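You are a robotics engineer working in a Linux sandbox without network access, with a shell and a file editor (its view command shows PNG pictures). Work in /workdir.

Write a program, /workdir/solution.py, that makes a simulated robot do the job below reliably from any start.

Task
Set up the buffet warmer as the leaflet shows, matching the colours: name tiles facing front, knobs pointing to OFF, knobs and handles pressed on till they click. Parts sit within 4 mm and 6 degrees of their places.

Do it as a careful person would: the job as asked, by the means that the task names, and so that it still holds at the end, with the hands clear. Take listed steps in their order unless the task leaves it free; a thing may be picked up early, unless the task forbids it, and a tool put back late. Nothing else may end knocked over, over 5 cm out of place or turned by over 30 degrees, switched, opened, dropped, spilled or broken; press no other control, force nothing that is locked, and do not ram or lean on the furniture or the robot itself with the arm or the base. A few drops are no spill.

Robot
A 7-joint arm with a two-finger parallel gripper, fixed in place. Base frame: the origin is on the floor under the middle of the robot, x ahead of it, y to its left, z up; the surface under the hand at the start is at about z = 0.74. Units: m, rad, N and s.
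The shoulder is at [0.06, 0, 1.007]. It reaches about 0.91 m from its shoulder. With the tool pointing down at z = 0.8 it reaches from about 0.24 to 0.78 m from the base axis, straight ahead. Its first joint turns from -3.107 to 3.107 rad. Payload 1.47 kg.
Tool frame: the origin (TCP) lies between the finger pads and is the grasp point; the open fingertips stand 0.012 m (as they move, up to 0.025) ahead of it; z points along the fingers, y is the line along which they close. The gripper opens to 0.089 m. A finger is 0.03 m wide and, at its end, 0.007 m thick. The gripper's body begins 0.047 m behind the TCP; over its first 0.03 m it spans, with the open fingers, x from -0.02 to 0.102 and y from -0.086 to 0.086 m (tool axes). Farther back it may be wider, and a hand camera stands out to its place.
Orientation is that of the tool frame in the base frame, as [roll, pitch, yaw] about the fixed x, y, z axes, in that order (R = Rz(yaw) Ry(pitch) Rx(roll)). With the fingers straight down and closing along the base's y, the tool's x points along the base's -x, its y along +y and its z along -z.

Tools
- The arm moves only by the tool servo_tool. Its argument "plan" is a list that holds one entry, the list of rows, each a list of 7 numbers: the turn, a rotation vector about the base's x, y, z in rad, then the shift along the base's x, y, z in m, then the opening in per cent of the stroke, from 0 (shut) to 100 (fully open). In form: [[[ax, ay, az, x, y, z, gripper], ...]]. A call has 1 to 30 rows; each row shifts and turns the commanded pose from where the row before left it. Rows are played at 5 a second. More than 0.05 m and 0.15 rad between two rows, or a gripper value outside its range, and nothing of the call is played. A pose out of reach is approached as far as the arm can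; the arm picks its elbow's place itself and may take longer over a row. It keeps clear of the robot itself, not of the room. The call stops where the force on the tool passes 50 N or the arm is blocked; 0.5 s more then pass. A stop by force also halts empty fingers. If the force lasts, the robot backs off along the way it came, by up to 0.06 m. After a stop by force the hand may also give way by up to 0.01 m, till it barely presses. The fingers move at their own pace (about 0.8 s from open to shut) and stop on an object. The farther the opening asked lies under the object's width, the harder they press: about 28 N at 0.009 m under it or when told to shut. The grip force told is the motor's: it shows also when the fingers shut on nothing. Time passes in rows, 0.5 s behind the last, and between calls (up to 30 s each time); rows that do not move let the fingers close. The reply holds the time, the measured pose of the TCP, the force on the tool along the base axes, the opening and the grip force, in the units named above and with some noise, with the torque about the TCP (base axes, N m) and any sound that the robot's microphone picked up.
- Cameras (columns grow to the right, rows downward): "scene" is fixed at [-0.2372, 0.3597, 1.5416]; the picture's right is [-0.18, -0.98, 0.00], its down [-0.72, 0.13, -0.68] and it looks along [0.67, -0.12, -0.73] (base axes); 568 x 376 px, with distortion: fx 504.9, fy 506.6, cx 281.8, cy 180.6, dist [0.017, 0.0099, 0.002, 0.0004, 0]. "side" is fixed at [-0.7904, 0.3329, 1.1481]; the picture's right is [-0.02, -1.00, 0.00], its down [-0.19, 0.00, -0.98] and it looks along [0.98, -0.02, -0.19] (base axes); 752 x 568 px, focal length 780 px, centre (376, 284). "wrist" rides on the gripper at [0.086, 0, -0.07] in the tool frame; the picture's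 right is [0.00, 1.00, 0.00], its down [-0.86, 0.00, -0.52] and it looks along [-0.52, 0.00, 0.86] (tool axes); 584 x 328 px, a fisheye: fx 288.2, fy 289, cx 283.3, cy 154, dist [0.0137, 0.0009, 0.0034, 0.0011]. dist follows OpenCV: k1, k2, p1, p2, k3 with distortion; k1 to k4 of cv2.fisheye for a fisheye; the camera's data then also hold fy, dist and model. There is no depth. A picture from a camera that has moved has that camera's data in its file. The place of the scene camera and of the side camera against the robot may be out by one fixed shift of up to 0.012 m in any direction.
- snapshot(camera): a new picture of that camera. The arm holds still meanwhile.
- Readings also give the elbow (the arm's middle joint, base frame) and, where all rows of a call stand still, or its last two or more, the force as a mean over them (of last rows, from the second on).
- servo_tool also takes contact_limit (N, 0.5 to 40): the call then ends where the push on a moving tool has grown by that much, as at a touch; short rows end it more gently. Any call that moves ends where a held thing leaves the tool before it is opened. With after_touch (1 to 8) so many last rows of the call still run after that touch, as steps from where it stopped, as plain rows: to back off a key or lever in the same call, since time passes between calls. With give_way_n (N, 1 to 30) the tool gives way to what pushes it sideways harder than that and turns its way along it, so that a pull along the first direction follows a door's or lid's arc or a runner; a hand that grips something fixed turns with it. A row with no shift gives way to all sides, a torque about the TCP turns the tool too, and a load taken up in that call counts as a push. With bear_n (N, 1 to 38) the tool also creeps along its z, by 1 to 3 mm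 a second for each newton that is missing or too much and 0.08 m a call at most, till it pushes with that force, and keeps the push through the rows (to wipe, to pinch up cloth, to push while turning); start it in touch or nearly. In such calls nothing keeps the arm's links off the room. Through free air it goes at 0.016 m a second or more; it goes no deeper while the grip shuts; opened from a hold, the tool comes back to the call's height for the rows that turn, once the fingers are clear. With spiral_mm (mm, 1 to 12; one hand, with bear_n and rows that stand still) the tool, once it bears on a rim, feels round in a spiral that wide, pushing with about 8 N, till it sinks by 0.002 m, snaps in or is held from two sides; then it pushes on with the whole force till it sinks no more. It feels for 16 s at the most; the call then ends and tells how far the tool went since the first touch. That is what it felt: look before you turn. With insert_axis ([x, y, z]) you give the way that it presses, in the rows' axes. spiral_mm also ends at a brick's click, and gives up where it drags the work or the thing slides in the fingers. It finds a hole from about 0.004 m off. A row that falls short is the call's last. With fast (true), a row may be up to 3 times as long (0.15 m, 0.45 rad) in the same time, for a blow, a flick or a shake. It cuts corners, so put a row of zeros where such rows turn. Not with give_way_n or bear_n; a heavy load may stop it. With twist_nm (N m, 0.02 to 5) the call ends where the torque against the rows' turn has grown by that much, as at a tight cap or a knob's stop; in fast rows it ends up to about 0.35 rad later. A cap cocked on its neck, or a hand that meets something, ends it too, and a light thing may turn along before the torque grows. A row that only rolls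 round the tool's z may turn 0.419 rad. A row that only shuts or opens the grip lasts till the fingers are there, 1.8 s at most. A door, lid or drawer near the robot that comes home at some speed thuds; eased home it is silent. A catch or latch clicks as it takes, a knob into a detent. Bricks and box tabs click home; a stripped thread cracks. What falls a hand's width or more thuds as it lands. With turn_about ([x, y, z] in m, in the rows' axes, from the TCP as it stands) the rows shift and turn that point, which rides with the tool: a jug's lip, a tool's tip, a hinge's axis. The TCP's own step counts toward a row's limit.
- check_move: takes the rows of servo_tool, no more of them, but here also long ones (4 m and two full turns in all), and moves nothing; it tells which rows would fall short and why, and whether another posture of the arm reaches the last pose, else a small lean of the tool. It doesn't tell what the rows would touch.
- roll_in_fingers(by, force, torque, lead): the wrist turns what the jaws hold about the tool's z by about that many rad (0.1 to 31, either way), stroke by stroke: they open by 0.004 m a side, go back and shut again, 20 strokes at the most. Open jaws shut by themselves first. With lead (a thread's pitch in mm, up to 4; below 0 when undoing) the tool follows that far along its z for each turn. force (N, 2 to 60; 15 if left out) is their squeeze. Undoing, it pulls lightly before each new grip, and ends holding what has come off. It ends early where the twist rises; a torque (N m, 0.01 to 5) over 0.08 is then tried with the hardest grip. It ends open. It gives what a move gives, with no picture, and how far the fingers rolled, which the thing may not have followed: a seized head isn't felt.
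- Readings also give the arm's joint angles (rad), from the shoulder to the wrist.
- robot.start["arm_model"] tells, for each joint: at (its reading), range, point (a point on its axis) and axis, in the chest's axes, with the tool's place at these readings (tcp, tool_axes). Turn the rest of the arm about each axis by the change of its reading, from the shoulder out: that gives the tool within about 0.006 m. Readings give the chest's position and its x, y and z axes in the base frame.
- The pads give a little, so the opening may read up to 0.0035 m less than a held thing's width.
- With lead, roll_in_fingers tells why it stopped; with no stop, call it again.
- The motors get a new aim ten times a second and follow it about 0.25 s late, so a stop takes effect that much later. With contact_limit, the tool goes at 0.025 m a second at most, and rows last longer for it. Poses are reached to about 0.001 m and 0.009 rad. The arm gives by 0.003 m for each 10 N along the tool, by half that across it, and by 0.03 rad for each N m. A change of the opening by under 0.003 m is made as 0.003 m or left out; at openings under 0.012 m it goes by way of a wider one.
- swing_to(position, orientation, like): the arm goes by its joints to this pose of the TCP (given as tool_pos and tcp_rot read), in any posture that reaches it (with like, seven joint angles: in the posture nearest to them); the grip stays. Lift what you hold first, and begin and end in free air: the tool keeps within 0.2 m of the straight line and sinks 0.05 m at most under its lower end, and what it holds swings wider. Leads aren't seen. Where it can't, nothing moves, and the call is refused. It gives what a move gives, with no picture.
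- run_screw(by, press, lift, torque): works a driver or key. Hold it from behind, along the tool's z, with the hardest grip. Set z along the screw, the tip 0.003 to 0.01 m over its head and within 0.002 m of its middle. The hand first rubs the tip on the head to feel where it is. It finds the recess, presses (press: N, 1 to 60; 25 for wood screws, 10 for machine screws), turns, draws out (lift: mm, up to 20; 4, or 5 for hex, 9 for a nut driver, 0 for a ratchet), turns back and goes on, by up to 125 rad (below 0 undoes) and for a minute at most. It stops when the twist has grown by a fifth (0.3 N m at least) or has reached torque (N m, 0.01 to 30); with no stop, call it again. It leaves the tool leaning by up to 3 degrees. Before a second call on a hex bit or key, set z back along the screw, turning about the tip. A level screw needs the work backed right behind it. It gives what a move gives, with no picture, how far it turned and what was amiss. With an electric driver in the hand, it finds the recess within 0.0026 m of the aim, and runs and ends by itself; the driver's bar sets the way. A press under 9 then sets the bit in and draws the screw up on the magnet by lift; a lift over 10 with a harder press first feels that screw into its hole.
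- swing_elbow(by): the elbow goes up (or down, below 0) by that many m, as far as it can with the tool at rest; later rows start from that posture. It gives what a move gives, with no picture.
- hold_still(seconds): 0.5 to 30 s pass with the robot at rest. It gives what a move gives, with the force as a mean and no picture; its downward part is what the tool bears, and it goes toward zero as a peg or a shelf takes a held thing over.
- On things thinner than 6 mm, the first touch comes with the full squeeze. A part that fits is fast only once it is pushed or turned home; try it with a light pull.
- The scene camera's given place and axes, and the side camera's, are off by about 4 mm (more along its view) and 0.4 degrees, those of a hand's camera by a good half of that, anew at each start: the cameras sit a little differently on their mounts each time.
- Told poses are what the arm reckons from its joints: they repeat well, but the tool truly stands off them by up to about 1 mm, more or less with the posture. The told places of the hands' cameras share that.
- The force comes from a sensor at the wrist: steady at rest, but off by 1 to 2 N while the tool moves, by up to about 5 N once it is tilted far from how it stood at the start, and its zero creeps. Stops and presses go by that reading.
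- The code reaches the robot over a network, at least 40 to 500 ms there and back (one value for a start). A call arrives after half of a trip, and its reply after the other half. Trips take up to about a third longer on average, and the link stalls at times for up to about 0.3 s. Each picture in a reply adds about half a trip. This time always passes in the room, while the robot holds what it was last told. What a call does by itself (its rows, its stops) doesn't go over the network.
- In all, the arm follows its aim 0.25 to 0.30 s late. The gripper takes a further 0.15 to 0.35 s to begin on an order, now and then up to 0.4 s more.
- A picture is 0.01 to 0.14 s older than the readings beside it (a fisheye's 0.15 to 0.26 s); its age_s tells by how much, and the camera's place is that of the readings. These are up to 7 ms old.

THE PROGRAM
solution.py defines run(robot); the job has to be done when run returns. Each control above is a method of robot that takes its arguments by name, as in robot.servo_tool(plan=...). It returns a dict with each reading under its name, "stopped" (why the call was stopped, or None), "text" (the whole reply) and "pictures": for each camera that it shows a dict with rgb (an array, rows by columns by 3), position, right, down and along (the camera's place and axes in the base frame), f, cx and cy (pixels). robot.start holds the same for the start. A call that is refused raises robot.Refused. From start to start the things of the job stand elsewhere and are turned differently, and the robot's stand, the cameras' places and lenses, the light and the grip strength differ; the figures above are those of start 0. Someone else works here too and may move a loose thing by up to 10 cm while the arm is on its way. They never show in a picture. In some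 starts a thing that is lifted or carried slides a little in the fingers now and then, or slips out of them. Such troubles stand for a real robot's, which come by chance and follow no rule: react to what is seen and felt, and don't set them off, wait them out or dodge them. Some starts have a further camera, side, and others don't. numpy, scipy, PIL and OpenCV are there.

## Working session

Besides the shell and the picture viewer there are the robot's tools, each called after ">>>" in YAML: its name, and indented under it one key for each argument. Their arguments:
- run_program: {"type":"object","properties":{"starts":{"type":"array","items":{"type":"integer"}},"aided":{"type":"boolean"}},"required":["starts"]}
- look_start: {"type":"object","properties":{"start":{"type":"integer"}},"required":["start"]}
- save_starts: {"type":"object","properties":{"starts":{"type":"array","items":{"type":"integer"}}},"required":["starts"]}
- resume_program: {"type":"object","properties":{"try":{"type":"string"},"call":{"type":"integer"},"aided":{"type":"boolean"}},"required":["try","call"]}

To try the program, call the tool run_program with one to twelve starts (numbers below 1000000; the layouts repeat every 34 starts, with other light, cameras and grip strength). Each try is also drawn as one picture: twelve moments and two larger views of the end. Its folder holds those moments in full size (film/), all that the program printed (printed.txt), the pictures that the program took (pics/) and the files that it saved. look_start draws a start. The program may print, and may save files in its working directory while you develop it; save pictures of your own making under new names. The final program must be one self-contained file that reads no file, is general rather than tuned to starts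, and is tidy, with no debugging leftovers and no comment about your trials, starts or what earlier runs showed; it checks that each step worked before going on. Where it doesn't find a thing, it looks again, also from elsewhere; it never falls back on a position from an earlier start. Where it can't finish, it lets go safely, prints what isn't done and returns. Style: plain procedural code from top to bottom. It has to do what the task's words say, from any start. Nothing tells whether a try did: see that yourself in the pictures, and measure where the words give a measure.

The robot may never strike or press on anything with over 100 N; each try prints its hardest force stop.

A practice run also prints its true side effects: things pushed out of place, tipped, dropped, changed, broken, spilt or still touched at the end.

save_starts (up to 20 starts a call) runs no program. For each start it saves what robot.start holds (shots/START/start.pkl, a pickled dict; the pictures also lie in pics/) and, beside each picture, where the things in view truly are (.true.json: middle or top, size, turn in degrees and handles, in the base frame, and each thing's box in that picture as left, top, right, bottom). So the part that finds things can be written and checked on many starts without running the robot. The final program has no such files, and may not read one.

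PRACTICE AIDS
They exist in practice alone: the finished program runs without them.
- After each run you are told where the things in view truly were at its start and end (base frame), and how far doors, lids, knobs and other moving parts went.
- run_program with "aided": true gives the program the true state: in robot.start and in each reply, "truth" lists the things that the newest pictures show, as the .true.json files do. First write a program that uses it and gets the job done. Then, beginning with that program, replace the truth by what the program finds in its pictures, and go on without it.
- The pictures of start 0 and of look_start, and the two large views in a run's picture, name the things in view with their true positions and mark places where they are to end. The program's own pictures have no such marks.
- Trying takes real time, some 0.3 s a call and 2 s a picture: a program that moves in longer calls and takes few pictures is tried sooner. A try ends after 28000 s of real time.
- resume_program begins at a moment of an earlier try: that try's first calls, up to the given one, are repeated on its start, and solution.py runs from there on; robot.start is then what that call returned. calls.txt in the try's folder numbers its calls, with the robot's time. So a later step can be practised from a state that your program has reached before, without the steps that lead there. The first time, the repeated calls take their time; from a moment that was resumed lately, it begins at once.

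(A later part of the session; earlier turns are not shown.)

>>> run_program:
  starts: [3,6,12,17]
  aided: true

```text
start 3: the program ran to its end; ended at 496 s after 227 calls; force stops 0; side effects: none; picture: runs/023_start3/film.png
truly, at the start (base frame, m): buffet warmer middle [0.547, 0.37, 0.783], turned -46.0 degrees; yellow crock middle [0.251, 0.512, 0.778], turned -114.0 degrees; crock lid middle [0.588, 0.001, 0.763], turned 45.0 degrees; yellow name tile middle [0.37, 0.201, 0.774], turned -42.0 degrees; yellow buffet spoon middle [0.493, 0.047, 0.816], turned -41.0 degrees; red crock middle [0.304, 0.646, 0.778], turned 126.0 degrees; crock lid middle [0.759, -0.092, 0.763], turned 140.0 degrees; red name tile middle [0.258, 0.301, 0.774], turned -42.0 degrees; red buffet spoon middle [0.448, 0.086, 0.816], turned -41.0 degrees; green crock middle [0.161, 0.409, 0.778], turned -143.0 degrees; crock lid middle [0.714, 0.035, 0.763], turned 45.0 degrees; green name tile middle [0.314, 0.251, 0.774], turned -42.0 degrees; green buffet spoon middle [0.403, 0.126, 0.816], turned -41.0 degrees; white heat knob middle [0.273, 0.396, 0.75], turned -22.0 degrees; white heat knob middle [0.317, 0.346, 0.75], turned -104.0 degrees; white heat knob middle [0.375, 0.285, 0.75], turned 8.0 degrees
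truly, at the end (base frame, m): buffet warmer middle [0.547, 0.37, 0.783], turned -46.0 degrees; yellow crock middle [0.251, 0.512, 0.778], turned -114.0 degrees; crock lid middle [0.588, 0.001, 0.763], turned 45.0 degrees; yellow name tile middle [0.37, 0.201, 0.774], turned -42.0 degrees; yellow buffet spoon middle [0.493, 0.047, 0.816], turned -41.0 degrees; red crock middle [0.304, 0.646, 0.778], turned 126.0 degrees; crock lid middle [0.759, -0.092, 0.763], turned 140.0 degrees; red name tile middle [0.258, 0.301, 0.774], turned -42.0 degrees; red buffet spoon middle [0.448, 0.086, 0.816], turned -41.0 degrees; green crock middle [0.161, 0.409, 0.778], turned -143.0 degrees; crock lid middle [0.714, 0.035, 0.763], turned 45.0 degrees; green name tile middle [0.314, 0.251, 0.774], turned -42.0 degrees; green buffet spoon middle [0.403, 0.126, 0.816], turned -41.0 degrees; white heat knob middle [0.602, 0.208, 0.782], turned -45.0 degrees; white heat knob middle [0.429, 0.389, 0.782], turned -45.0 degrees; white heat knob middle [0.515, 0.298, 0.782], turned -44.0 degrees
the warmer is set up

start 6: the program ran to its end; ended at 475 s after 230 calls; force stops 0; side effects: none; picture: runs/023_start6/film.png
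truly, at the start (base frame, m): buffet warmer middle [0.704, 0.275, 0.783], turned -44.0 degrees; yellow crock middle [0.428, 0.454, 0.778], turned -166.0 degrees; crock lid middle [0.753, -0.055, 0.763], turned 43.0 degrees; yellow name tile middle [0.457, 0.142, 0.774], turned -48.0 degrees; yellow buffet spoon middle [0.631, -0.026, 0.816], turned -44.0 degrees; red crock middle [0.542, 0.552, 0.778], turned -114.0 degrees; crock lid middle [0.813, -0.187, 0.763], turned -106.0 degrees; red name tile middle [0.356, 0.253, 0.774], turned -48.0 degrees; red buffet spoon middle [0.588, 0.016, 0.816], turned -44.0 degrees; green crock middle [0.299, 0.355, 0.778], turned 149.0 degrees; crock lid middle [0.91, -0.097, 0.763], turned -137.0 degrees; green name tile middle [0.407, 0.198, 0.774], turned -48.0 degrees; green buffet spoon middle [0.545, 0.057, 0.816], turned -44.0 degrees; white heat knob middle [0.425, 0.31, 0.75], turned -7.0 degrees; white heat knob middle [0.466, 0.255, 0.75], turned -106.0 degrees; white heat knob middle [0.523, 0.208, 0.75], turned 14.0 degrees
truly, at the end (base frame, m): buffet warmer middle [0.704, 0.275, 0.783], turned -44.0 degrees; yellow crock middle [0.428, 0.454, 0.778], turned -166.0 degrees; crock lid middle [0.753, -0.055, 0.763], turned 43.0 degrees; yellow name tile middle [0.457, 0.142, 0.774], turned -48.0 degrees; yellow buffet spoon middle [0.631, -0.026, 0.816], turned -44.0 degrees; red crock middle [0.542, 0.552, 0.778], turned -114.0 degrees; crock lid middle [0.813, -0.187, 0.763], turned -106.0 degrees; red name tile middle [0.356, 0.253, 0.774], turned -48.0 degrees; red buffet spoon middle [0.588, 0.016, 0.816], turned -44.0 degrees; green crock middle [0.299, 0.355, 0.778], turned 149.0 degrees; crock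 lid middle [0.91, -0.097, 0.763], turned -137.0 degrees; green name tile middle [0.407, 0.198, 0.774], turned -48.0 degrees; green buffet spoon middle [0.545, 0.057, 0.816], turned -44.0 degrees; white heat knob middle [0.765, 0.116, 0.782], turned -44.0 degrees; white heat knob middle [0.585, 0.289, 0.782], turned -43.0 degrees; white heat knob middle [0.675, 0.202, 0.782], turned -45.0 degrees
the warmer is set up

start 12: the program ran to its end; ended at 531 s after 263 calls; force stops 0; side effects: none; picture: runs/023_start12/film.png
truly, at the start (base frame, m): buffet warmer middle [0.591, 0.328, 0.783], turned -44.0 degrees; yellow crock middle [0.258, 0.487, 0.778], turned 156.0 degrees; crock lid middle [0.642, -0.075, 0.763], turned 40.0 degrees; yellow name tile middle [0.376, 0.154, 0.774], turned -48.0 degrees; yellow buffet spoon middle [0.542, 0.013, 0.816], turned -39.0 degrees; red crock middle [0.418, 0.611, 0.778], turned 117.0 degrees; crock lid middle [0.771, -0.177, 0.763], turned -148.0 degrees; red name tile middle [0.276, 0.266, 0.774], turned -48.0 degrees; red buffet spoon middle [0.496, 0.05, 0.816], turned -39.0 degrees; green crock middle [0.165, 0.383, 0.778], turned 27.0 degrees; crock lid middle [0.741, 0.003, 0.763], turned 43.0 degrees; green name tile middle [0.326, 0.21, 0.774], turned -48.0 degrees; green buffet spoon middle [0.449, 0.088, 0.816], turned -39.0 degrees; white heat knob middle [0.311, 0.317, 0.75], turned -42.0 degrees; white heat knob middle [0.361, 0.267, 0.75], turned -127.0 degrees; white heat knob middle [0.394, 0.309, 0.75], turned 6.0 degrees
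truly, at the end (base frame, m): buffet warmer middle [0.591, 0.328, 0.783], turned -44.0 degrees; yellow crock middle [0.258, 0.487, 0.778], turned 156.0 degrees; crock lid middle [0.642, -0.075, 0.763], turned 40.0 degrees; yellow name tile middle [0.376, 0.154, 0.774], turned -48.0 degrees; yellow buffet spoon middle [0.542, 0.013, 0.816], turned -39.0 degrees; red crock middle [0.418, 0.611, 0.778], turned 117.0 degrees; crock lid middle [0.771, -0.177, 0.763], turned -148.0 degrees; red name tile middle [0.276, 0.266, 0.774], turned -48.0 degrees; red buffet spoon middle [0.496, 0.05, 0.816], turned -39.0 degrees; green crock middle [0.165, 0.383, 0.778], turned 27.0 degrees; crock lid middle [0.741, 0.003, 0.763], turned 43.0 degrees; green name tile middle [0.326, 0.21, 0.774], turned -48.0 degrees; green buffet spoon middle [0.449, 0.088, 0.816], turned -39.0 degrees; white heat knob middle [0.472, 0.341, 0.782], turned -43.0 degrees; white heat knob middle [0.653, 0.169, 0.782], turned -41.0 degrees; white heat knob middle [0.563, 0.255, 0.782], turned -43.0 degrees
a handle: the fingers did not get hold of it
the warmer is set up

start 17: the program ran to its end; ended at 1319 s after 825 calls; force stops 0; side effects: none; picture: runs/023_start17/film.png
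truly, at the start (base frame, m): buffet warmer middle [0.622, 0.333, 0.783], turned -47.0 degrees; yellow crock middle [0.378, 0.518, 0.778], turned -106.0 degrees; crock lid middle [0.746, -0.105, 0.763], turned 49.0 degrees; yellow name tile middle [0.442, 0.154, 0.774], turned -44.0 degrees; yellow buffet spoon middle [0.609, 0.042, 0.816], turned -48.0 degrees; red crock middle [0.494, 0.631, 0.778], turned 17.0 degrees; crock lid middle [0.9, -0.192, 0.763], turned -86.0 degrees; red name tile middle [0.334, 0.258, 0.774], turned -44.0 degrees; red buffet spoon middle [0.569, 0.087, 0.816], turned -48.0 degrees; green crock middle [0.281, 0.387, 0.778], turned -11.0 degrees; crock lid middle [0.805, 0.011, 0.763], turned 50.0 degrees; green name tile middle [0.388, 0.206, 0.774], turned -44.0 degrees; green buffet spoon middle [0.529, 0.131, 0.816], turned -48.0 degrees; white heat knob middle [0.382, 0.322, 0.75], turned 8.0 degrees; white heat knob middle [0.424, 0.278, 0.75], turned 93.0 degrees; white heat knob middle [0.489, 0.249, 0.75], turned 24.0 degrees
truly, at the end (base frame, m): buffet warmer middle [0.623, 0.333, 0.783], turned -47.0 degrees; yellow crock middle [0.378, 0.518, 0.778], turned -106.0 degrees; crock lid middle [0.746, -0.105, 0.763], turned 49.0 degrees; yellow name tile middle [0.442, 0.154, 0.774], turned -44.0 degrees; yellow buffet spoon middle [0.609, 0.042, 0.816], turned -48.0 degrees; red crock middle [0.494, 0.631, 0.778], turned 17.0 degrees; crock lid middle [0.9, -0.192, 0.763], turned -86.0 degrees; red name tile middle [0.334, 0.258, 0.774], turned -44.0 degrees; red buffet spoon middle [0.569, 0.087, 0.816], turned -48.0 degrees; green crock middle [0.281, 0.387, 0.778], turned -11.0 degrees; crock lid middle [0.805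, 0.011, 0.763], turned 50.0 degrees; green name tile middle [0.388, 0.206, 0.774], turned -44.0 degrees; green buffet spoon middle [0.529, 0.131, 0.816], turned -48.0 degrees; white heat knob middle [0.59, 0.262, 0.782], turned -48.0 degrees; white heat knob middle [0.522, 0.212, 0.755], turned 86.0 degrees; white heat knob middle [0.505, 0.354, 0.782], turned -47.0 degrees
a handle: it does not click
a handle: it does not click
a handle: it has moved
a knob: it is not in the fingers
a knob: it does not go into its seat
a knob: it does not go into its seat
a knob: the fingers did not get hold of it
a knob: the fingers did not get hold of it
```

```bash
cd /workdir && sed -n 2,40p runs/023_start3/log.txt | cut -c1-175; echo; sed -n 2,24p runs/023_start12/log.txt | cut -c1-175
```

```text
    v11 fit handle 0.42 d [-0.2 -0.9  0. ] t [ 0.   0.  -0.6] [ 184.5 -217.5    9.5] r[  29.6 -110.4 -110.4] [42.4 40.2 41.9]
      shows 0.51
t96 TAKE handle None cost 2.1 w16 grip z [ 0. -1. -0.] x [-1. -0. -0.] at [ 184.5 -217.5    9.5] r[  29.6 -110.4 -110.4] [ 0.3  0.3 -0.   2.1  0.   0.8  0.6]
    v12 fit handle 0.39 d [-0.6  0.9  0. ] t [-0.   0.   1.1] [ 184.  -216.6    9.5] r[  30.5 -109.7 -109.7] [38.6 38.  38.8]
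      shows 0.46
    t112 play {} asked [0. 0. 0.] went [0.  0.  0.1] F [0.1 0.1 0.3] gap 16.1 |  
    v13 fit handle 0.28 d [ 0.2  0.  -0.1] t [-0.  -0.2  0. ] in hand
      slid [ 0.2  0.  -0.1]
      above -0.8 at [-47.4  -0.1] -90.0 F [0.1 0.3 0.8] off [-0.5 -0.1] gap 16.1
    v14 fit handle 0.43 d [-0.3  0.2  0. ] t [ 0.  -0.  -0.4] [-47.3   0.2  85.5] r[ 69.1 -69.6 -69.6] [43.  42.9 42.4]
      shows 0.47
t144 TAKE handle None cost 3.2 w24 grip z [ 0.  -0.8 -0.6] x [-1. -0. -0.] at [-47.3   0.2  85.5] r[ 69.1 -69.6 -69.6] [ 1.2  0.8 -0.1  1.1 -0.6  1.4  0.5]
    v15 fit handle 0.38 d [0.3 0.1 0. ] t [ 0.  -0.   0.3] [-47.    0.4  85.5] r[ 69.2 -69.4 -69.4] [37.5 37.8 37.5]
      shows 0.46
    t161 play {} asked [0. 0. 0.] went [0.1 0.  0.2] F [ 1.2 -1.6 -0.6] gap 23.6 |  
    v16 fit handle 0.29 d [-0.3 -0.  -0.1] t [ 0.1  0.3 -0. ] in hand
      slid [-0.3 -0.  -0.1]
    v16 fit warmer 0.78 d [ 0.1 -0.1 -0.1] t [0. 0. 0.] [-0.  0.  0.] r[ 0.  0. -0.]
      above 1.6 at [-200.     0.3] -90.2 F [-1.2  1.6  1.8] off [-0.2  0.5] gap 23.6
    t185 play {'bear_n': 8, 'insert_axis': [0, 0, -1]} asked [0. 0. 0.] went [ 0.1  0.2 -0.2] F [-0.9 -0.2  7.4] gap 23.6 |  
    t187 play {'bear_n': 13, 'insert_axis': [0, 0, -1]} asked [-0.2 -0.3  0. ] went [ 0.  -0.1 -0.2] F [-2.4 -1.3 13.3] gap 23.6 |  
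    t189 play {'bear_n': 17, 'insert_axis': [0, 0, -1]} asked [-0.4 -0.5  0. ] went [ 0.  -0.7 -0.9] F [-1.8 -3.4 16.2] gap 23.6 |  heard: snap
    v17 fit handle 0.36 d [ 0.4 -0.   0. ] t [0.  0.  0.3] [  50. -175.    0.] r[  0.    0.  170.7] [36.2 36.  35.8]
      shows 0.28
t199 TAKE handle None cost 0.6 w18 grip z [-0.3  0.  -0.9] x [-0.9  0.   0.3] at [  50. -175.    0.] r[  0.    0.  170.7] [ 0.7  0.2 -0.   2.2 -0.5  0.9  2. ]
    v18 fit handle 0.63 d [-0.2  0.1  0. ] t [ 0.   0.  -0.1] [  49.8 -174.9    0. ] r[  0.    0.  170.6] [62.6 62.  62.3]
      shows 0.86
    t216 play {} asked [0. 0. 0.] went [ 0.   0.9 -0.2] F [ 0.5 -0.7 -0.4] gap 18.0 |  
    v19 fit handle 0.48 d [ 0.4 -0.   0.1] t [ 0.   0.1 -0. ] in hand
      slid [ 0.4 -0.   1.1]
    v19 fit warmer 0.90 d [ 0.   0.4 -0. ] t [ 0.  0. -0.] [-0.  0.  0.] r[ 0.  0. -0.]
      above -0.9 at [200.1   0.5] -90.1 F [ 0.2 -0.3  0.6] off [0.1 0.2] gap 18.0
    t245 play {'bear_n': 8, 'insert_axis': [0, 0, -1]} asked [0. 0. 0.] went [ 0.1  0.  -0.1] F [-2.5 -1.3  8.2] gap 18.0 |  
    t247 play {'bear_n': 13, 'insert_axis': [0, 0, -1]} asked [-0.4 -0.1  0. ] went [ 0.5  0.6 -0.6] F [-4.6 -2.1 12.6] gap 18.0 |  
    t249 play {'bear_n': 17, 'insert_axis': [0, 0, -1]} asked [-0.7 -0.3  0. ] went [ 0.2  0.1 -0.4] F [-6.8 -3.  17.2] gap 18.0 |  
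    t251 play {'bear_n': 21, 'insert_axis': [0, 0, -1]} asked [-1.  -0.4  0. ] went [-0.4 -0.1 -0.1] F [-8.4 -3.3 21.2] gap 18.0 |  
    t253 play {'bear_n': 25, 'insert_axis': [0, 0, -1]} asked [-1.2 -0.4  0. ] went [-0.7 -0.6 -1.4] F [-8.9 -3.  24.1] gap 18.0 |  heard: snap
    v20 fit knob 0.66 d [ 0.6 -0.1  0. ] t [0. 0. 0.] [-140.8 -205.9    0. ] r[  0.    0.  -58.7]
      shows 0.70

    v11 fit handle 0.39 d [-0.3 -0.2  0. ] t [0.  0.  0.2] [   4.2 -168.6    9.5] r[87.2 26.1 26.1] [39.5 38.8 38.6]
      shows 0.44
t97 TAKE handle None cost 2.1 w16 grip z [-0. -1. -0.] x [ 1. -0.  0.] at [   4.2 -168.6    9.5] r[87.2 26.1 26.1] [ 0.4  0.2 -0.   2.2  0.   0.7  0.6]
    v12 fit handle 0.38 d [ 0.1 -0.1  0. ] t [-0.  -0.  -0.1] [   4.3 -168.8    9.5] r[87.2 26.1 26.1] [38.3 38.  38.1]
      shows 0.25
    t114 play {} asked [0. 0. 0.] went [0. 0. 0.] F [-0.1  0.1 -0.3] gap 0.0 |  
a handle: the fingers did not get hold of it
t127 known warmer:0.00 table:0.00 leaflet:0.00 crock:0.48 crock:0.66 crock:0.75 lid:1.30 lid:1.22 lid:1.21 spoon:1.18 spoon:1.16 spoon:1.20 tile:1.16 tile:1.04 tile:1.11 handl
    v16 fit handle 0.46 d [0.2 0.8 0. ] t [ 0. -0.  0.] [ -59.  -177.2    9.5] r[88.5 19.3 19.3] [46.3 46.1 45.7]
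      shows 0.54
t141 TAKE handle None cost 2.2 w16 grip z [-0. -1. -0.] x [ 1. -0.  0.] at [ -59.  -177.2    9.5] r[88.5 19.3 19.3] [ 0.5  0.1 -0.   2.4  0.   0.7  0.9]
    v17 fit handle 0.42 d [-0.  -0.2  0. ] t [0. 0. 0.] [ -59.1 -177.4    9.5] r[88.5 19.3 19.3] [41.9 42.  41.8]
      shows 0.25
    t156 play {} asked [0. 0. 0.] went [0. 0. 0.] F [-0.1  0.3  0.1] gap 15.9 |  
    v18 fit handle 0.40 d [ 0.1 -0.   0.2] t [0.  0.1 0. ] in hand
      slid [ 0.1 -0.   0.2]
      above -0.1 at [-77.9   0.3] 89.9 F [-0.1  0.6  0.2] off [-0.   0.1] gap 15.9
    v19 fit handle 0.42 d [0.4 0.4 0. ] t [ 0.  -0.  -0.6] [-77.6   0.4  85.5] r[69.6 68.8 68.8] [42.4 42.2 42. ]
      shows 0.51
t185 TAKE handle None cost 3.1 w24 grip z [-0.  -0.8 -0.6] x [ 1. -0. -0.] at [-77.6   0.4  85.5] r[69.6 68.8 68.8] [ 0.3  1.1  0.1  0.7  0.5  1.7 -0.5]
    v20 fit handle 0.40 d [ 0.  -0.1  0. ] t [-0. -0.  0.] [-77.6   0.3  85.5] r[69.5 68.9 68.9] [39.6 39.5 39.5]
      shows 0.44
    t200 play {} asked [0. 0. 0.] went [0.1 0.1 0.4] F [ 0.1 -0.1  0.6] gap 23.7 |  
```

```bash
cd /workdir && grep -v "shows" runs/023_start17/log.txt | awk 'NR>1' | cut -c1-170 | sed 's/, .insert_axis.: \[0, 0, -1\]//' | head -150 | awk '!/above/{c=0} /above/{c++} c<7' | head -120
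```

```text
    v11 fit handle 0.58 d [-0.4  0.6  0. ] t [0.  0.  0.8] [  54.7 -163.3    0. ] r[  -0.    -0.  -179.5] [57.8 55.5 57.2]
t88 TAKE handle None cost 1.0 w18 grip z [ 0.5 -0.  -0.9] x [ 0.9 -0.   0.5] at [  54.7 -163.3    0. ] r[  -0.    -0.  -179.5] [ 1.   0.3 -0.4  2.1 -0.6  0.8  1.9]
    v12 fit handle 0.64 d [ 0.1 -0.7  0. ] t [0. 0. 0.] [  54.8 -164.     0. ] r[  -0.    -0.  -179.5] [63.6 62.9 63.5]
    t109 play {} asked [0. 0. 0.] went [0. 0. 0.] F [0.3 0.1 0. ] gap 18.0 |  
    v13 fit handle 0.32 d [ 0.1 -0.   0.2] t [-0.   0.1  0. ] in hand
      slid [ 0.1 -0.   4.2]
    v13 fit warmer 0.94 d [-0.  -0.1  0. ] t [ 0.  0. -0.] [0. 0. 0.] r[0. 0. 0.]
      above 33.3 at [-199.    -1.4] 89.9 F [-0.   0.3 -0.1] off [ 0.6 -1.2] gap 18.0
      above 33.0 at [-196.5   -0.1] 90.0 F [0.1 0.1 0.1] off [-0.3  0.2] gap 18.0
      above 8.4 at [-199.9   -0.1] 90.0 F [0.3 0.7 0.5] off [0.2 0.4] gap 18.0
      above 8.1 at [-200.3    0.2] 90.0 F [0.1 0.4 0.4] off [-0.4  0.3] gap 18.0
      above 8.0 at [-199.5   -0.2] 91.0 F [-0.2  0.4  0.6] off [ 0.4 -0.2] gap 18.0
      above 7.9 at [-200.1   -0.1] 89.0 F [-0.1  0.2  0.5] off [-0.1 -0.1] gap 18.0
    t308 play {'bear_n': 8} asked [0. 0. 0.] went [ 0.4  0.8 -4.8] F [0.4 0.7 3.9] gap 18.0 |  
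    t310 play {'bear_n': 13} asked [0.1 0.1 0. ] went [ 0.5  0.4 -0.1] F [-2.6 -3.6 13.3] gap 18.0 |  
    t312 play {'bear_n': 17} asked [-0.4 -0.6  0. ] went [-0.1 -0.1 -0.1] F [-3.  -3.5 16.2] gap 18.0 |  
    t314 play {'bear_n': 21} asked [-0.5 -0.6  0. ] went [-0.1 -0.1 -0.1] F [-3.7 -3.9 20.7] gap 18.0 |  
    t320 play {} asked [0. 0. 0.] went [0.  0.1 0.1] F [0.1 0.3 0.1] gap 0.0 |  
    t328 play {'bear_n': 10} asked [0. 0. 0.] went [1.2 0.9 0. ] F [-1.6 -2.4 10.8] gap 0.0 |  
    t330 play {'bear_n': 16} asked [-0.2 -0.3  0. ] went [-0.1  0.   0. ] F [-3.9 -4.9 16.8] gap 0.0 |  
    t331 play {'bear_n': 22} asked [-0.5 -0.7  0. ] went [ 0.  -0.1 -0.1] F [-5.  -5.8 22. ] gap 0.0 |  
    t333 play {'bear_n': 28} asked [-0.7 -0.8  0. ] went [-0.1 -0.1  0. ] F [-6.6 -7.1 28.5] gap 0.0 |  
    t335 play {'bear_n': 36} asked [-0.9 -1.   0. ] went [-0.2 -0.2  0. ] F [-7.7 -9.  35.9] gap 0.0 |  
a handle: it does not click
    v15 fit warmer 0.85 d [ 0.3 -0.1  0. ] t [ 0.   0.  -0.1] [0. 0. 0.] r[0. 0. 0.]
    v16 fit handle 0.32 d [-0.1 -4.   0. ] t [-0.  -0.   0.5] [-200.5   -4.3   76. ] r[ 0.  -0.  90.6] [30.2 35.4 29.9]
t350 TAKE handle None cost 0.0 w18 grip z [ 0.  0. -1.] x [-1.  0. -0.] at [-200.5   -4.3   76. ] r[ 0.  -0.  90.6] [ 0.8  0.7 -0.   1.1  0.   1.3  0.1]
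    v17 fit handle 0.28 d [ 1.  -0.9  0. ] t [ 0.   0.  -1.2] [-199.5   -5.1   76. ] r[ 0.   0.  89.4] [28.5 29.2 25.8]
    t364 play {} asked [0. 0. 0.] went [0. 0. 0.] F [0.  0.3 0. ] gap 18.0 |  
    v18 fit handle 0.20 d [ 0.  -0.   0.1] t [-0.  0. -0.] in hand
      slid [ 0.  -0.   0.1]
    v18 fit warmer 0.90 d [-0.2  0.6 -0. ] t [0. 0. 0.] [0. 0. 0.] r[ 0.  0. -0.]
      above -0.0 at [-200.3    0.5] -89.8 F [-0.1 -0.1  0.3] off [-0.1  0.4] gap 17.7
    t384 play {'bear_n': 8} asked [0. 0. 0.] went [-0.1 -0.1 -0.2] F [-3.6 -3.9  7.1] gap 17.7 |  
    t386 play {'bear_n': 13} asked [-0.5 -0.6  0. ] went [-0.1  0.  -0.1] F [-5.  -4.9 13. ] gap 17.7 |  
    t388 play {'bear_n': 17} asked [-0.7 -0.7  0. ] went [ 0.  -0.1 -0.1] F [-4.5 -5.  17.4] gap 17.7 |  
    t389 play {'bear_n': 21} asked [-0.7 -0.7  0. ] went [ 0.4 -0.4  0. ] F [-4.5 -4.5 21.4] gap 17.7 |  
    t391 play {'bear_n': 25} asked [-0.7 -0.7  0. ] went [ 0.   0.  -0.1] F [-3.5 -4.1 24.5] gap 17.7 |  
    t397 play {} asked [0. 0. 0.] went [0. 0. 0.] F [ 0.1  0.3 -0.1] gap 0.0 |  
    t405 play {'bear_n': 10} asked [0. 0. 0.] went [ 0.3  0.5 -0.1] F [-1.6 -1.3 10. ] gap 0.0 |  
    t406 play {'bear_n': 16} asked [-0.2 -0.2  0. ] went [0. 0. 0.] F [-4.  -3.8 16.5] gap 0.0 |  
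    t408 play {'bear_n': 22} asked [-0.5 -0.6  0. ] went [-0.1 -0.1  0. ] F [-3.4 -3.9 21.9] gap 0.0 |  
    t410 play {'bear_n': 28} asked [-0.5 -0.6  0. ] went [0. 0. 0.] F [-4.5 -4.5 27.9] gap 0.0 |  
    t412 play {'bear_n': 36} asked [-0.6 -0.7  0. ] went [ 0.   0.  -0.1] F [-7.5 -7.9 36.8] gap 0.0 |  
a handle: it does not click
    v20 fit warmer 0.83 d [-0.3 -0.2  0. ] t [0. 0. 0.] [-0.  0.  0.] r[ 0.  0. -0.]
    v21 fit handle 0.34 d [ 0.2 -5.7  0. ] t [0.  0.  0.3] [-199.7   -5.    76. ] r[  0.    0.  -89.8] [33.2 33.2 36.6]
t427 TAKE handle None cost 0.0 w18 grip z [ 0.  0. -1.] x [-1.  0. -0.] at [-199.7   -5.    76. ] r[  0.    0.  -89.8] [ 0.8  0.7 -0.   1.1  0.   1.3  0.1]
    v22 fit handle 0.45 d [  0.2 -10.    0. ] t [ 0.   0.  -0.2] [-199.6  -15.1   76. ] r[  0.   0. -90.] [37.6 34.3 48.1]
a handle: it has moved
    v24 fit warmer 0.87 d [ 0.2 -0.1  0. ] t [ 0.  0. -0.] [0. 0. 0.] r[0. 0. 0.]
    v25 fit handle 0.55 d [-0.4 -1.3  0. ] t [0.  0.  0.2] [-200.2  -16.3   76. ] r[  0.    0.  -89.7] [54.6 52.8 54.3]
t442 TAKE handle None cost 0.0 w18 grip z [ 0.  0. -1.] x [-1.  0. -0.] at [-200.2  -16.3   76. ] r[  0.    0.  -89.7] [ 0.8  0.7 -0.   1.2  0.   1.3  0.1]
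    v26 fit handle 0.51 d [ 0.1 -0.3  0. ] t [ 0.   0.  -0.2] [-200.1  -16.6   76. ] r[  0.    0.  -89.9] [50.6 50.7 49.8]
    t455 play {} asked [0. 0. 0.] went [0.  0.1 0. ] F [0.1 0.4 0. ] gap 17.7 |  
    v27 fit handle 0.39 d [ 0.1 -0.  -0. ] t [-0. -0. -0.] in hand
      slid [ 0.1  0.  -0. ]
    v27 fit warmer 0.92 d [0.3 0.3 0.1] t [0. 0. 0.] [-0.  0.  0.] r[0. 0. 0.]
      above 1.0 at [-200.3    0.5] -89.7 F [-0.4  0.1  0.5] off [-0.2  0.4] gap 17.7
    t475 play {'bear_n': 8} asked [0. 0. 0.] went [ 0.   0.2 -0.1] F [-2.7 -2.4  8.1] gap 17.7 |  
    t477 play {'bear_n': 13} asked [-0.4 -0.4  0. ] went [ 0.  -0.1 -0.1] F [-3.6 -3.1 13. ] gap 17.7 |  
    t479 play {'bear_n': 17} asked [-0.5 -0.5  0. ] went [ 0.  -0.3 -1.1] F [-2.2 -2.4 15. ] gap 17.7 |  heard: snap
    v28 fit handle 0.43 d [0.3 0.7 0. ] t [0.  0.  0.5] [ 181.6 -169.2   -0. ] r[0.  0.  4.6] [42.8 42.  42.9]
t492 TAKE handle None cost 2.8 w23 grip z [ 0.3 -0.5 -0.8] x [1.  0.1 0.2] at [ 181.6 -169.2   -0. ] r[0.  0.  4.6] [ 0.5  0.9 -0.1  1.1 -0.4  1.5  1.2]
    v29 fit handle 0.37 d [-0.1 -0.6  0. ] t [ 0.   0.  -0.6] [ 181.5 -169.7   -0. ] r[0. 0. 4.] [37.3 37.4 37. ]
    t514 play {} asked [0. 0. 0.] went [-0.1 -0.1  0.3] F [-0.2 -0.1  0.5] gap 23.2 |  
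    v30 fit handle 0.48 d [-0.  -0.1 -0. ] t [ 0.1 -0.1  0. ] in hand
      slid [-0.  -0.1  1. ]
    v30 fit warmer 0.93 d [-0.8  0.5 -0.1] t [0. 0. 0.] [0. 0. 0.] r[ 0.  0. -0.]
      above -0.7 at [200.    0.3] 89.9 F [-0.2  0.1  0.9] off [0.5 0. ] gap 23.2
    t538 play {'bear_n': 8} asked [0. 0. 0.] went [ 0.2  0.1 -0.2] F [-3.4 -0.9  7.3] gap 23.2 |  
    t540 play {'bear_n': 13} asked [-0.5 -0.2  0. ] went [-0.1  0.  -0.1] F [-6.6 -1.6 12.9] gap 23.2 |  
    t542 play {'bear_n': 17} asked [-1.  -0.3  0. ] went [ 0.  -0.4 -1. ] F [-4.5 -1.7 15.5] gap 23.2 |  heard: snap
    v31 fit knob 0.65 d [-0.2  0.1  0. ] t [0. 0. 0.] [ -28.9 -177.2    0. ] r[ 0.   0.  67.8]
t563 TAKE knob None cost 1.5 w30 grip z [ 0.  -0.3 -1. ] x [-0.   1.  -0.3] at [ -28.9 -177.2    0. ] r[ 0.   0.  71.7] [ 0.7  0.3 -0.1  2.  -0.3  0.9 -1.1]
    v32 fit knob 0.75 d [ 0.4 -0.1  0. ] t [0. 0. 0.] [ -28.4 -177.3    0. ] r[ 0.   0.  71.7]
    t580 play {} asked [0. 0. 0.] went [0. 0. 0.] F [ 0.2  0.2 -0.2] gap 29.6 |  
    v33 fit knob 0.53 d [-0.2 -0.  -0.2] t [0. 0. 0.] in hand
      slid [-0.2 -0.  -0.2]
      TRUE in hand-est [ 0.7  0.2 -0.8] yaw 0.3 tilt 0
    v33 fit warmer 0.77 d [ 0.4 -0.   0. ] t [0.  0.  0.1] [-0.  0.  0.] r[ 0.  0. -0.]
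      above 2.2 at [-94.8 -94.5] 0.1 F [-0.2  0.3  0.4] off [-0.   0.8] gap 29.6
    t605 play {'bear_n': 8} asked [0. 0. 0.] went [ 0.  -0.1 -0.2] F [-1.7 -0.5  8.2] gap 29.6 |  
    t606 play {'bear_n': 13} asked [-0.3 -0.1  0. ] went [ 0.   0.1 -0.1] F [-3.8 -1.9 12.1] gap 29.6 |  
    t608 play {'bear_n': 17} asked [-0.6 -0.3  0. ] went [ 0.1  0.1 -0.1] F [-5.8 -3.5 17. ] gap 29.6 |  
    t610 play {'bear_n': 21} asked [-0.9 -0.6  0. ] went [-0.6  0.  -1. ] F [-6.9 -3.4 22. ] gap 29.6 |  heard: snap
    t613 NEWPOS white heat knob [505. 354. 782.] tilt 0 yaw -47.0 tool [507.2 356.2 807.4] was [array([382., 322., 750.]), array([424., 278., 750.]), array([489., 249., 7
      TRUE placed-est [-0.   0.5  0. ] yaw 0.4 tilt 0
    v34 fit knob 0.49 d [ 0.  -0.2  0. ] t [0. 0. 0.] [-95.  -95.2  32. ] r[0. 0. 0.]
      pointer True -0.3
    v35 fit knob 0.59 d [0.4 0.1 0. ] t [0. 0. 0.] [-154.9 -207.2    0. ] r[ 0.  0. 52.]
t627 TAKE knob None cost 1.7 w30 grip z [-0.   0.3 -1. ] x [-0.   1.   0.3] at [-154.9 -207.2    0. ] r[ 0.   0.  56.4] [ 0.6  0.   0.1  2.4  0.4  0.6 -1.4]
    v36 fit knob 0.65 d [-0.1 -0.   0. ] t [0. 0. 0.] [-155.  -207.2    0. ] r[ 0.   0.  56.4]
    t643 play {} asked [0. 0. 0.] went [0.  0.1 0.2] F [-0.1  0.5  0.2] gap 29.9 |  
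    v37 fit knob 0.39 d [-0.5  0.  -0.7] t [ 0.  -0.1 -0. ] in hand
      slid [-0.5  0.  -0.7]
      TRUE in hand-est [ 0.5 -0.8  0.7] yaw -0.4 tilt 0
    v37 fit warmer 0.81 d [ 0.3 -0.3 -0.2] t [0. 0. 0.] [ 0. -0.  0.] r[ 0.  0. -0.]
      above 2.0 at [ 30.3 -94.8] 0.2 F [-0.3  0.3  0.3] off [0.3 0.2] gap 29.9
    t668 play {'bear_n': 8} asked [0. 0. 0.] went [ 0.2  0.1 -0.2] F [-3.9 -1.5  8.1] gap 29.9 |  
    t670 play {'bear_n': 13} asked [-0.6 -0.3  0. ] went [ 0.   0.1 -0.1] F [-4.5 -1.8 13. ] gap 29.9 |  
    t671 play {'bear_n': 17} asked [-0.7 -0.3  0. ] went [ 0.   0.  -0.1] F [-6.5 -2.6 16.3] gap 29.9 |  
    t673 play {'bear_n': 21} asked [-1.  -0.5  0. ] went [-0.6  0.1 -0.7] F [-7.5 -3.1 21.3] gap 29.9 |  heard: snap
    t676 NEWPOS white heat knob [590. 262. 782.] tilt 0 yaw -48.0 tool [587.3 259.7 806.8] was [array([489., 249., 750.]), array([505., 354., 782.])]
      TRUE placed-est [0.1 0.8 0.1] yaw -0.6 tilt 0
    v38 fit knob 0.49 d [ 0.  -0.1  0. ] t [0. 0. 0.] [ 30.  -95.1  32. ] r[ 0.  0. -0.]
      pointer True -0.3
    v39 fit knob 0.68 d [ 0.2 -0.5  0. ] t [0. 0. 0.] [ -94.6 -206.5    0.1] r[  0.    0.  138.7]
t682 TAKE knob None cost 1.8 w30 grip z [-0.   0.2 -1. ] x [ 0.3 -1.  -0.2] at [ -94.6 -206.5    0.1] r[  0.    0.  141.1] [0.6 0.3 0.  2.  0.1 1.  0.3]
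    v40 fit knob 0.51 d [0.4 0.4 0. ] t [0. 0. 0.] [ -94.2 -206.1    0.1] r[  0.    0.  141.1]
    t699 play {} asked [0. 0. 0.] went [0.1 0.  0. ] F [-0.1  0.4 -0.2] gap 29.6 |  
    t706 play {} asked [ 248.6 -109.3   47.1] went [120.2 -52.3  22.9] F [-0.3  0.6  0.1] gap 0.0 | stopped in row 11: the held thing left the tool; the command 
      TRUE placed-est [-124.9    0.8    0.1] yaw -0.6 tilt 0
a knob: it is not in the fingers
    t711 NEWPOS white heat knob [528. 206. 755.] tilt 85 yaw 72.0 tool [ 499.6  350.  1034.2] was [array([489., 249., 750.]), array([590., 262., 782.])]
    v42 fit warmer 0.87 d [-0.   0.1  0. ] t [ 0.   0.  -0.1] [-0. -0.  0.] r[ 0.  0. -0.]
t723 known warmer:0.00 table:0.00 leaflet:0.00 crock:0.47 crock:0.60 crock:0.62 lid:1.28 lid:1.27 lid:1.24 spoon:1.06 spoon:0.96 spoon:1.04 tile:0.97 tile:0.96 tile:1.05 
    v46 fit knob 0.22 d [-1.8 -0.1  0. ] t [0. 0. 0.] [  28.2 -179.9    0.1] r[  0.    0.  -29.3]
t727 TAKE knob None cost 3.8 w30 grip z [ 0.  -0.2 -1. ] x [-0.   1.  -0.2] at [  28.2 -179.9    0.1] r[ 0.   0.  72.4] [ 0.5  0.3 -0.   2.  -0.2  0.8 -1.3]
    v47 fit knob 0.30 d [2.9 1.6 0. ] t [ 0.  0. -0.] [  31.1 -178.3    0.1] r[ 0.   0.  72.4]
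```

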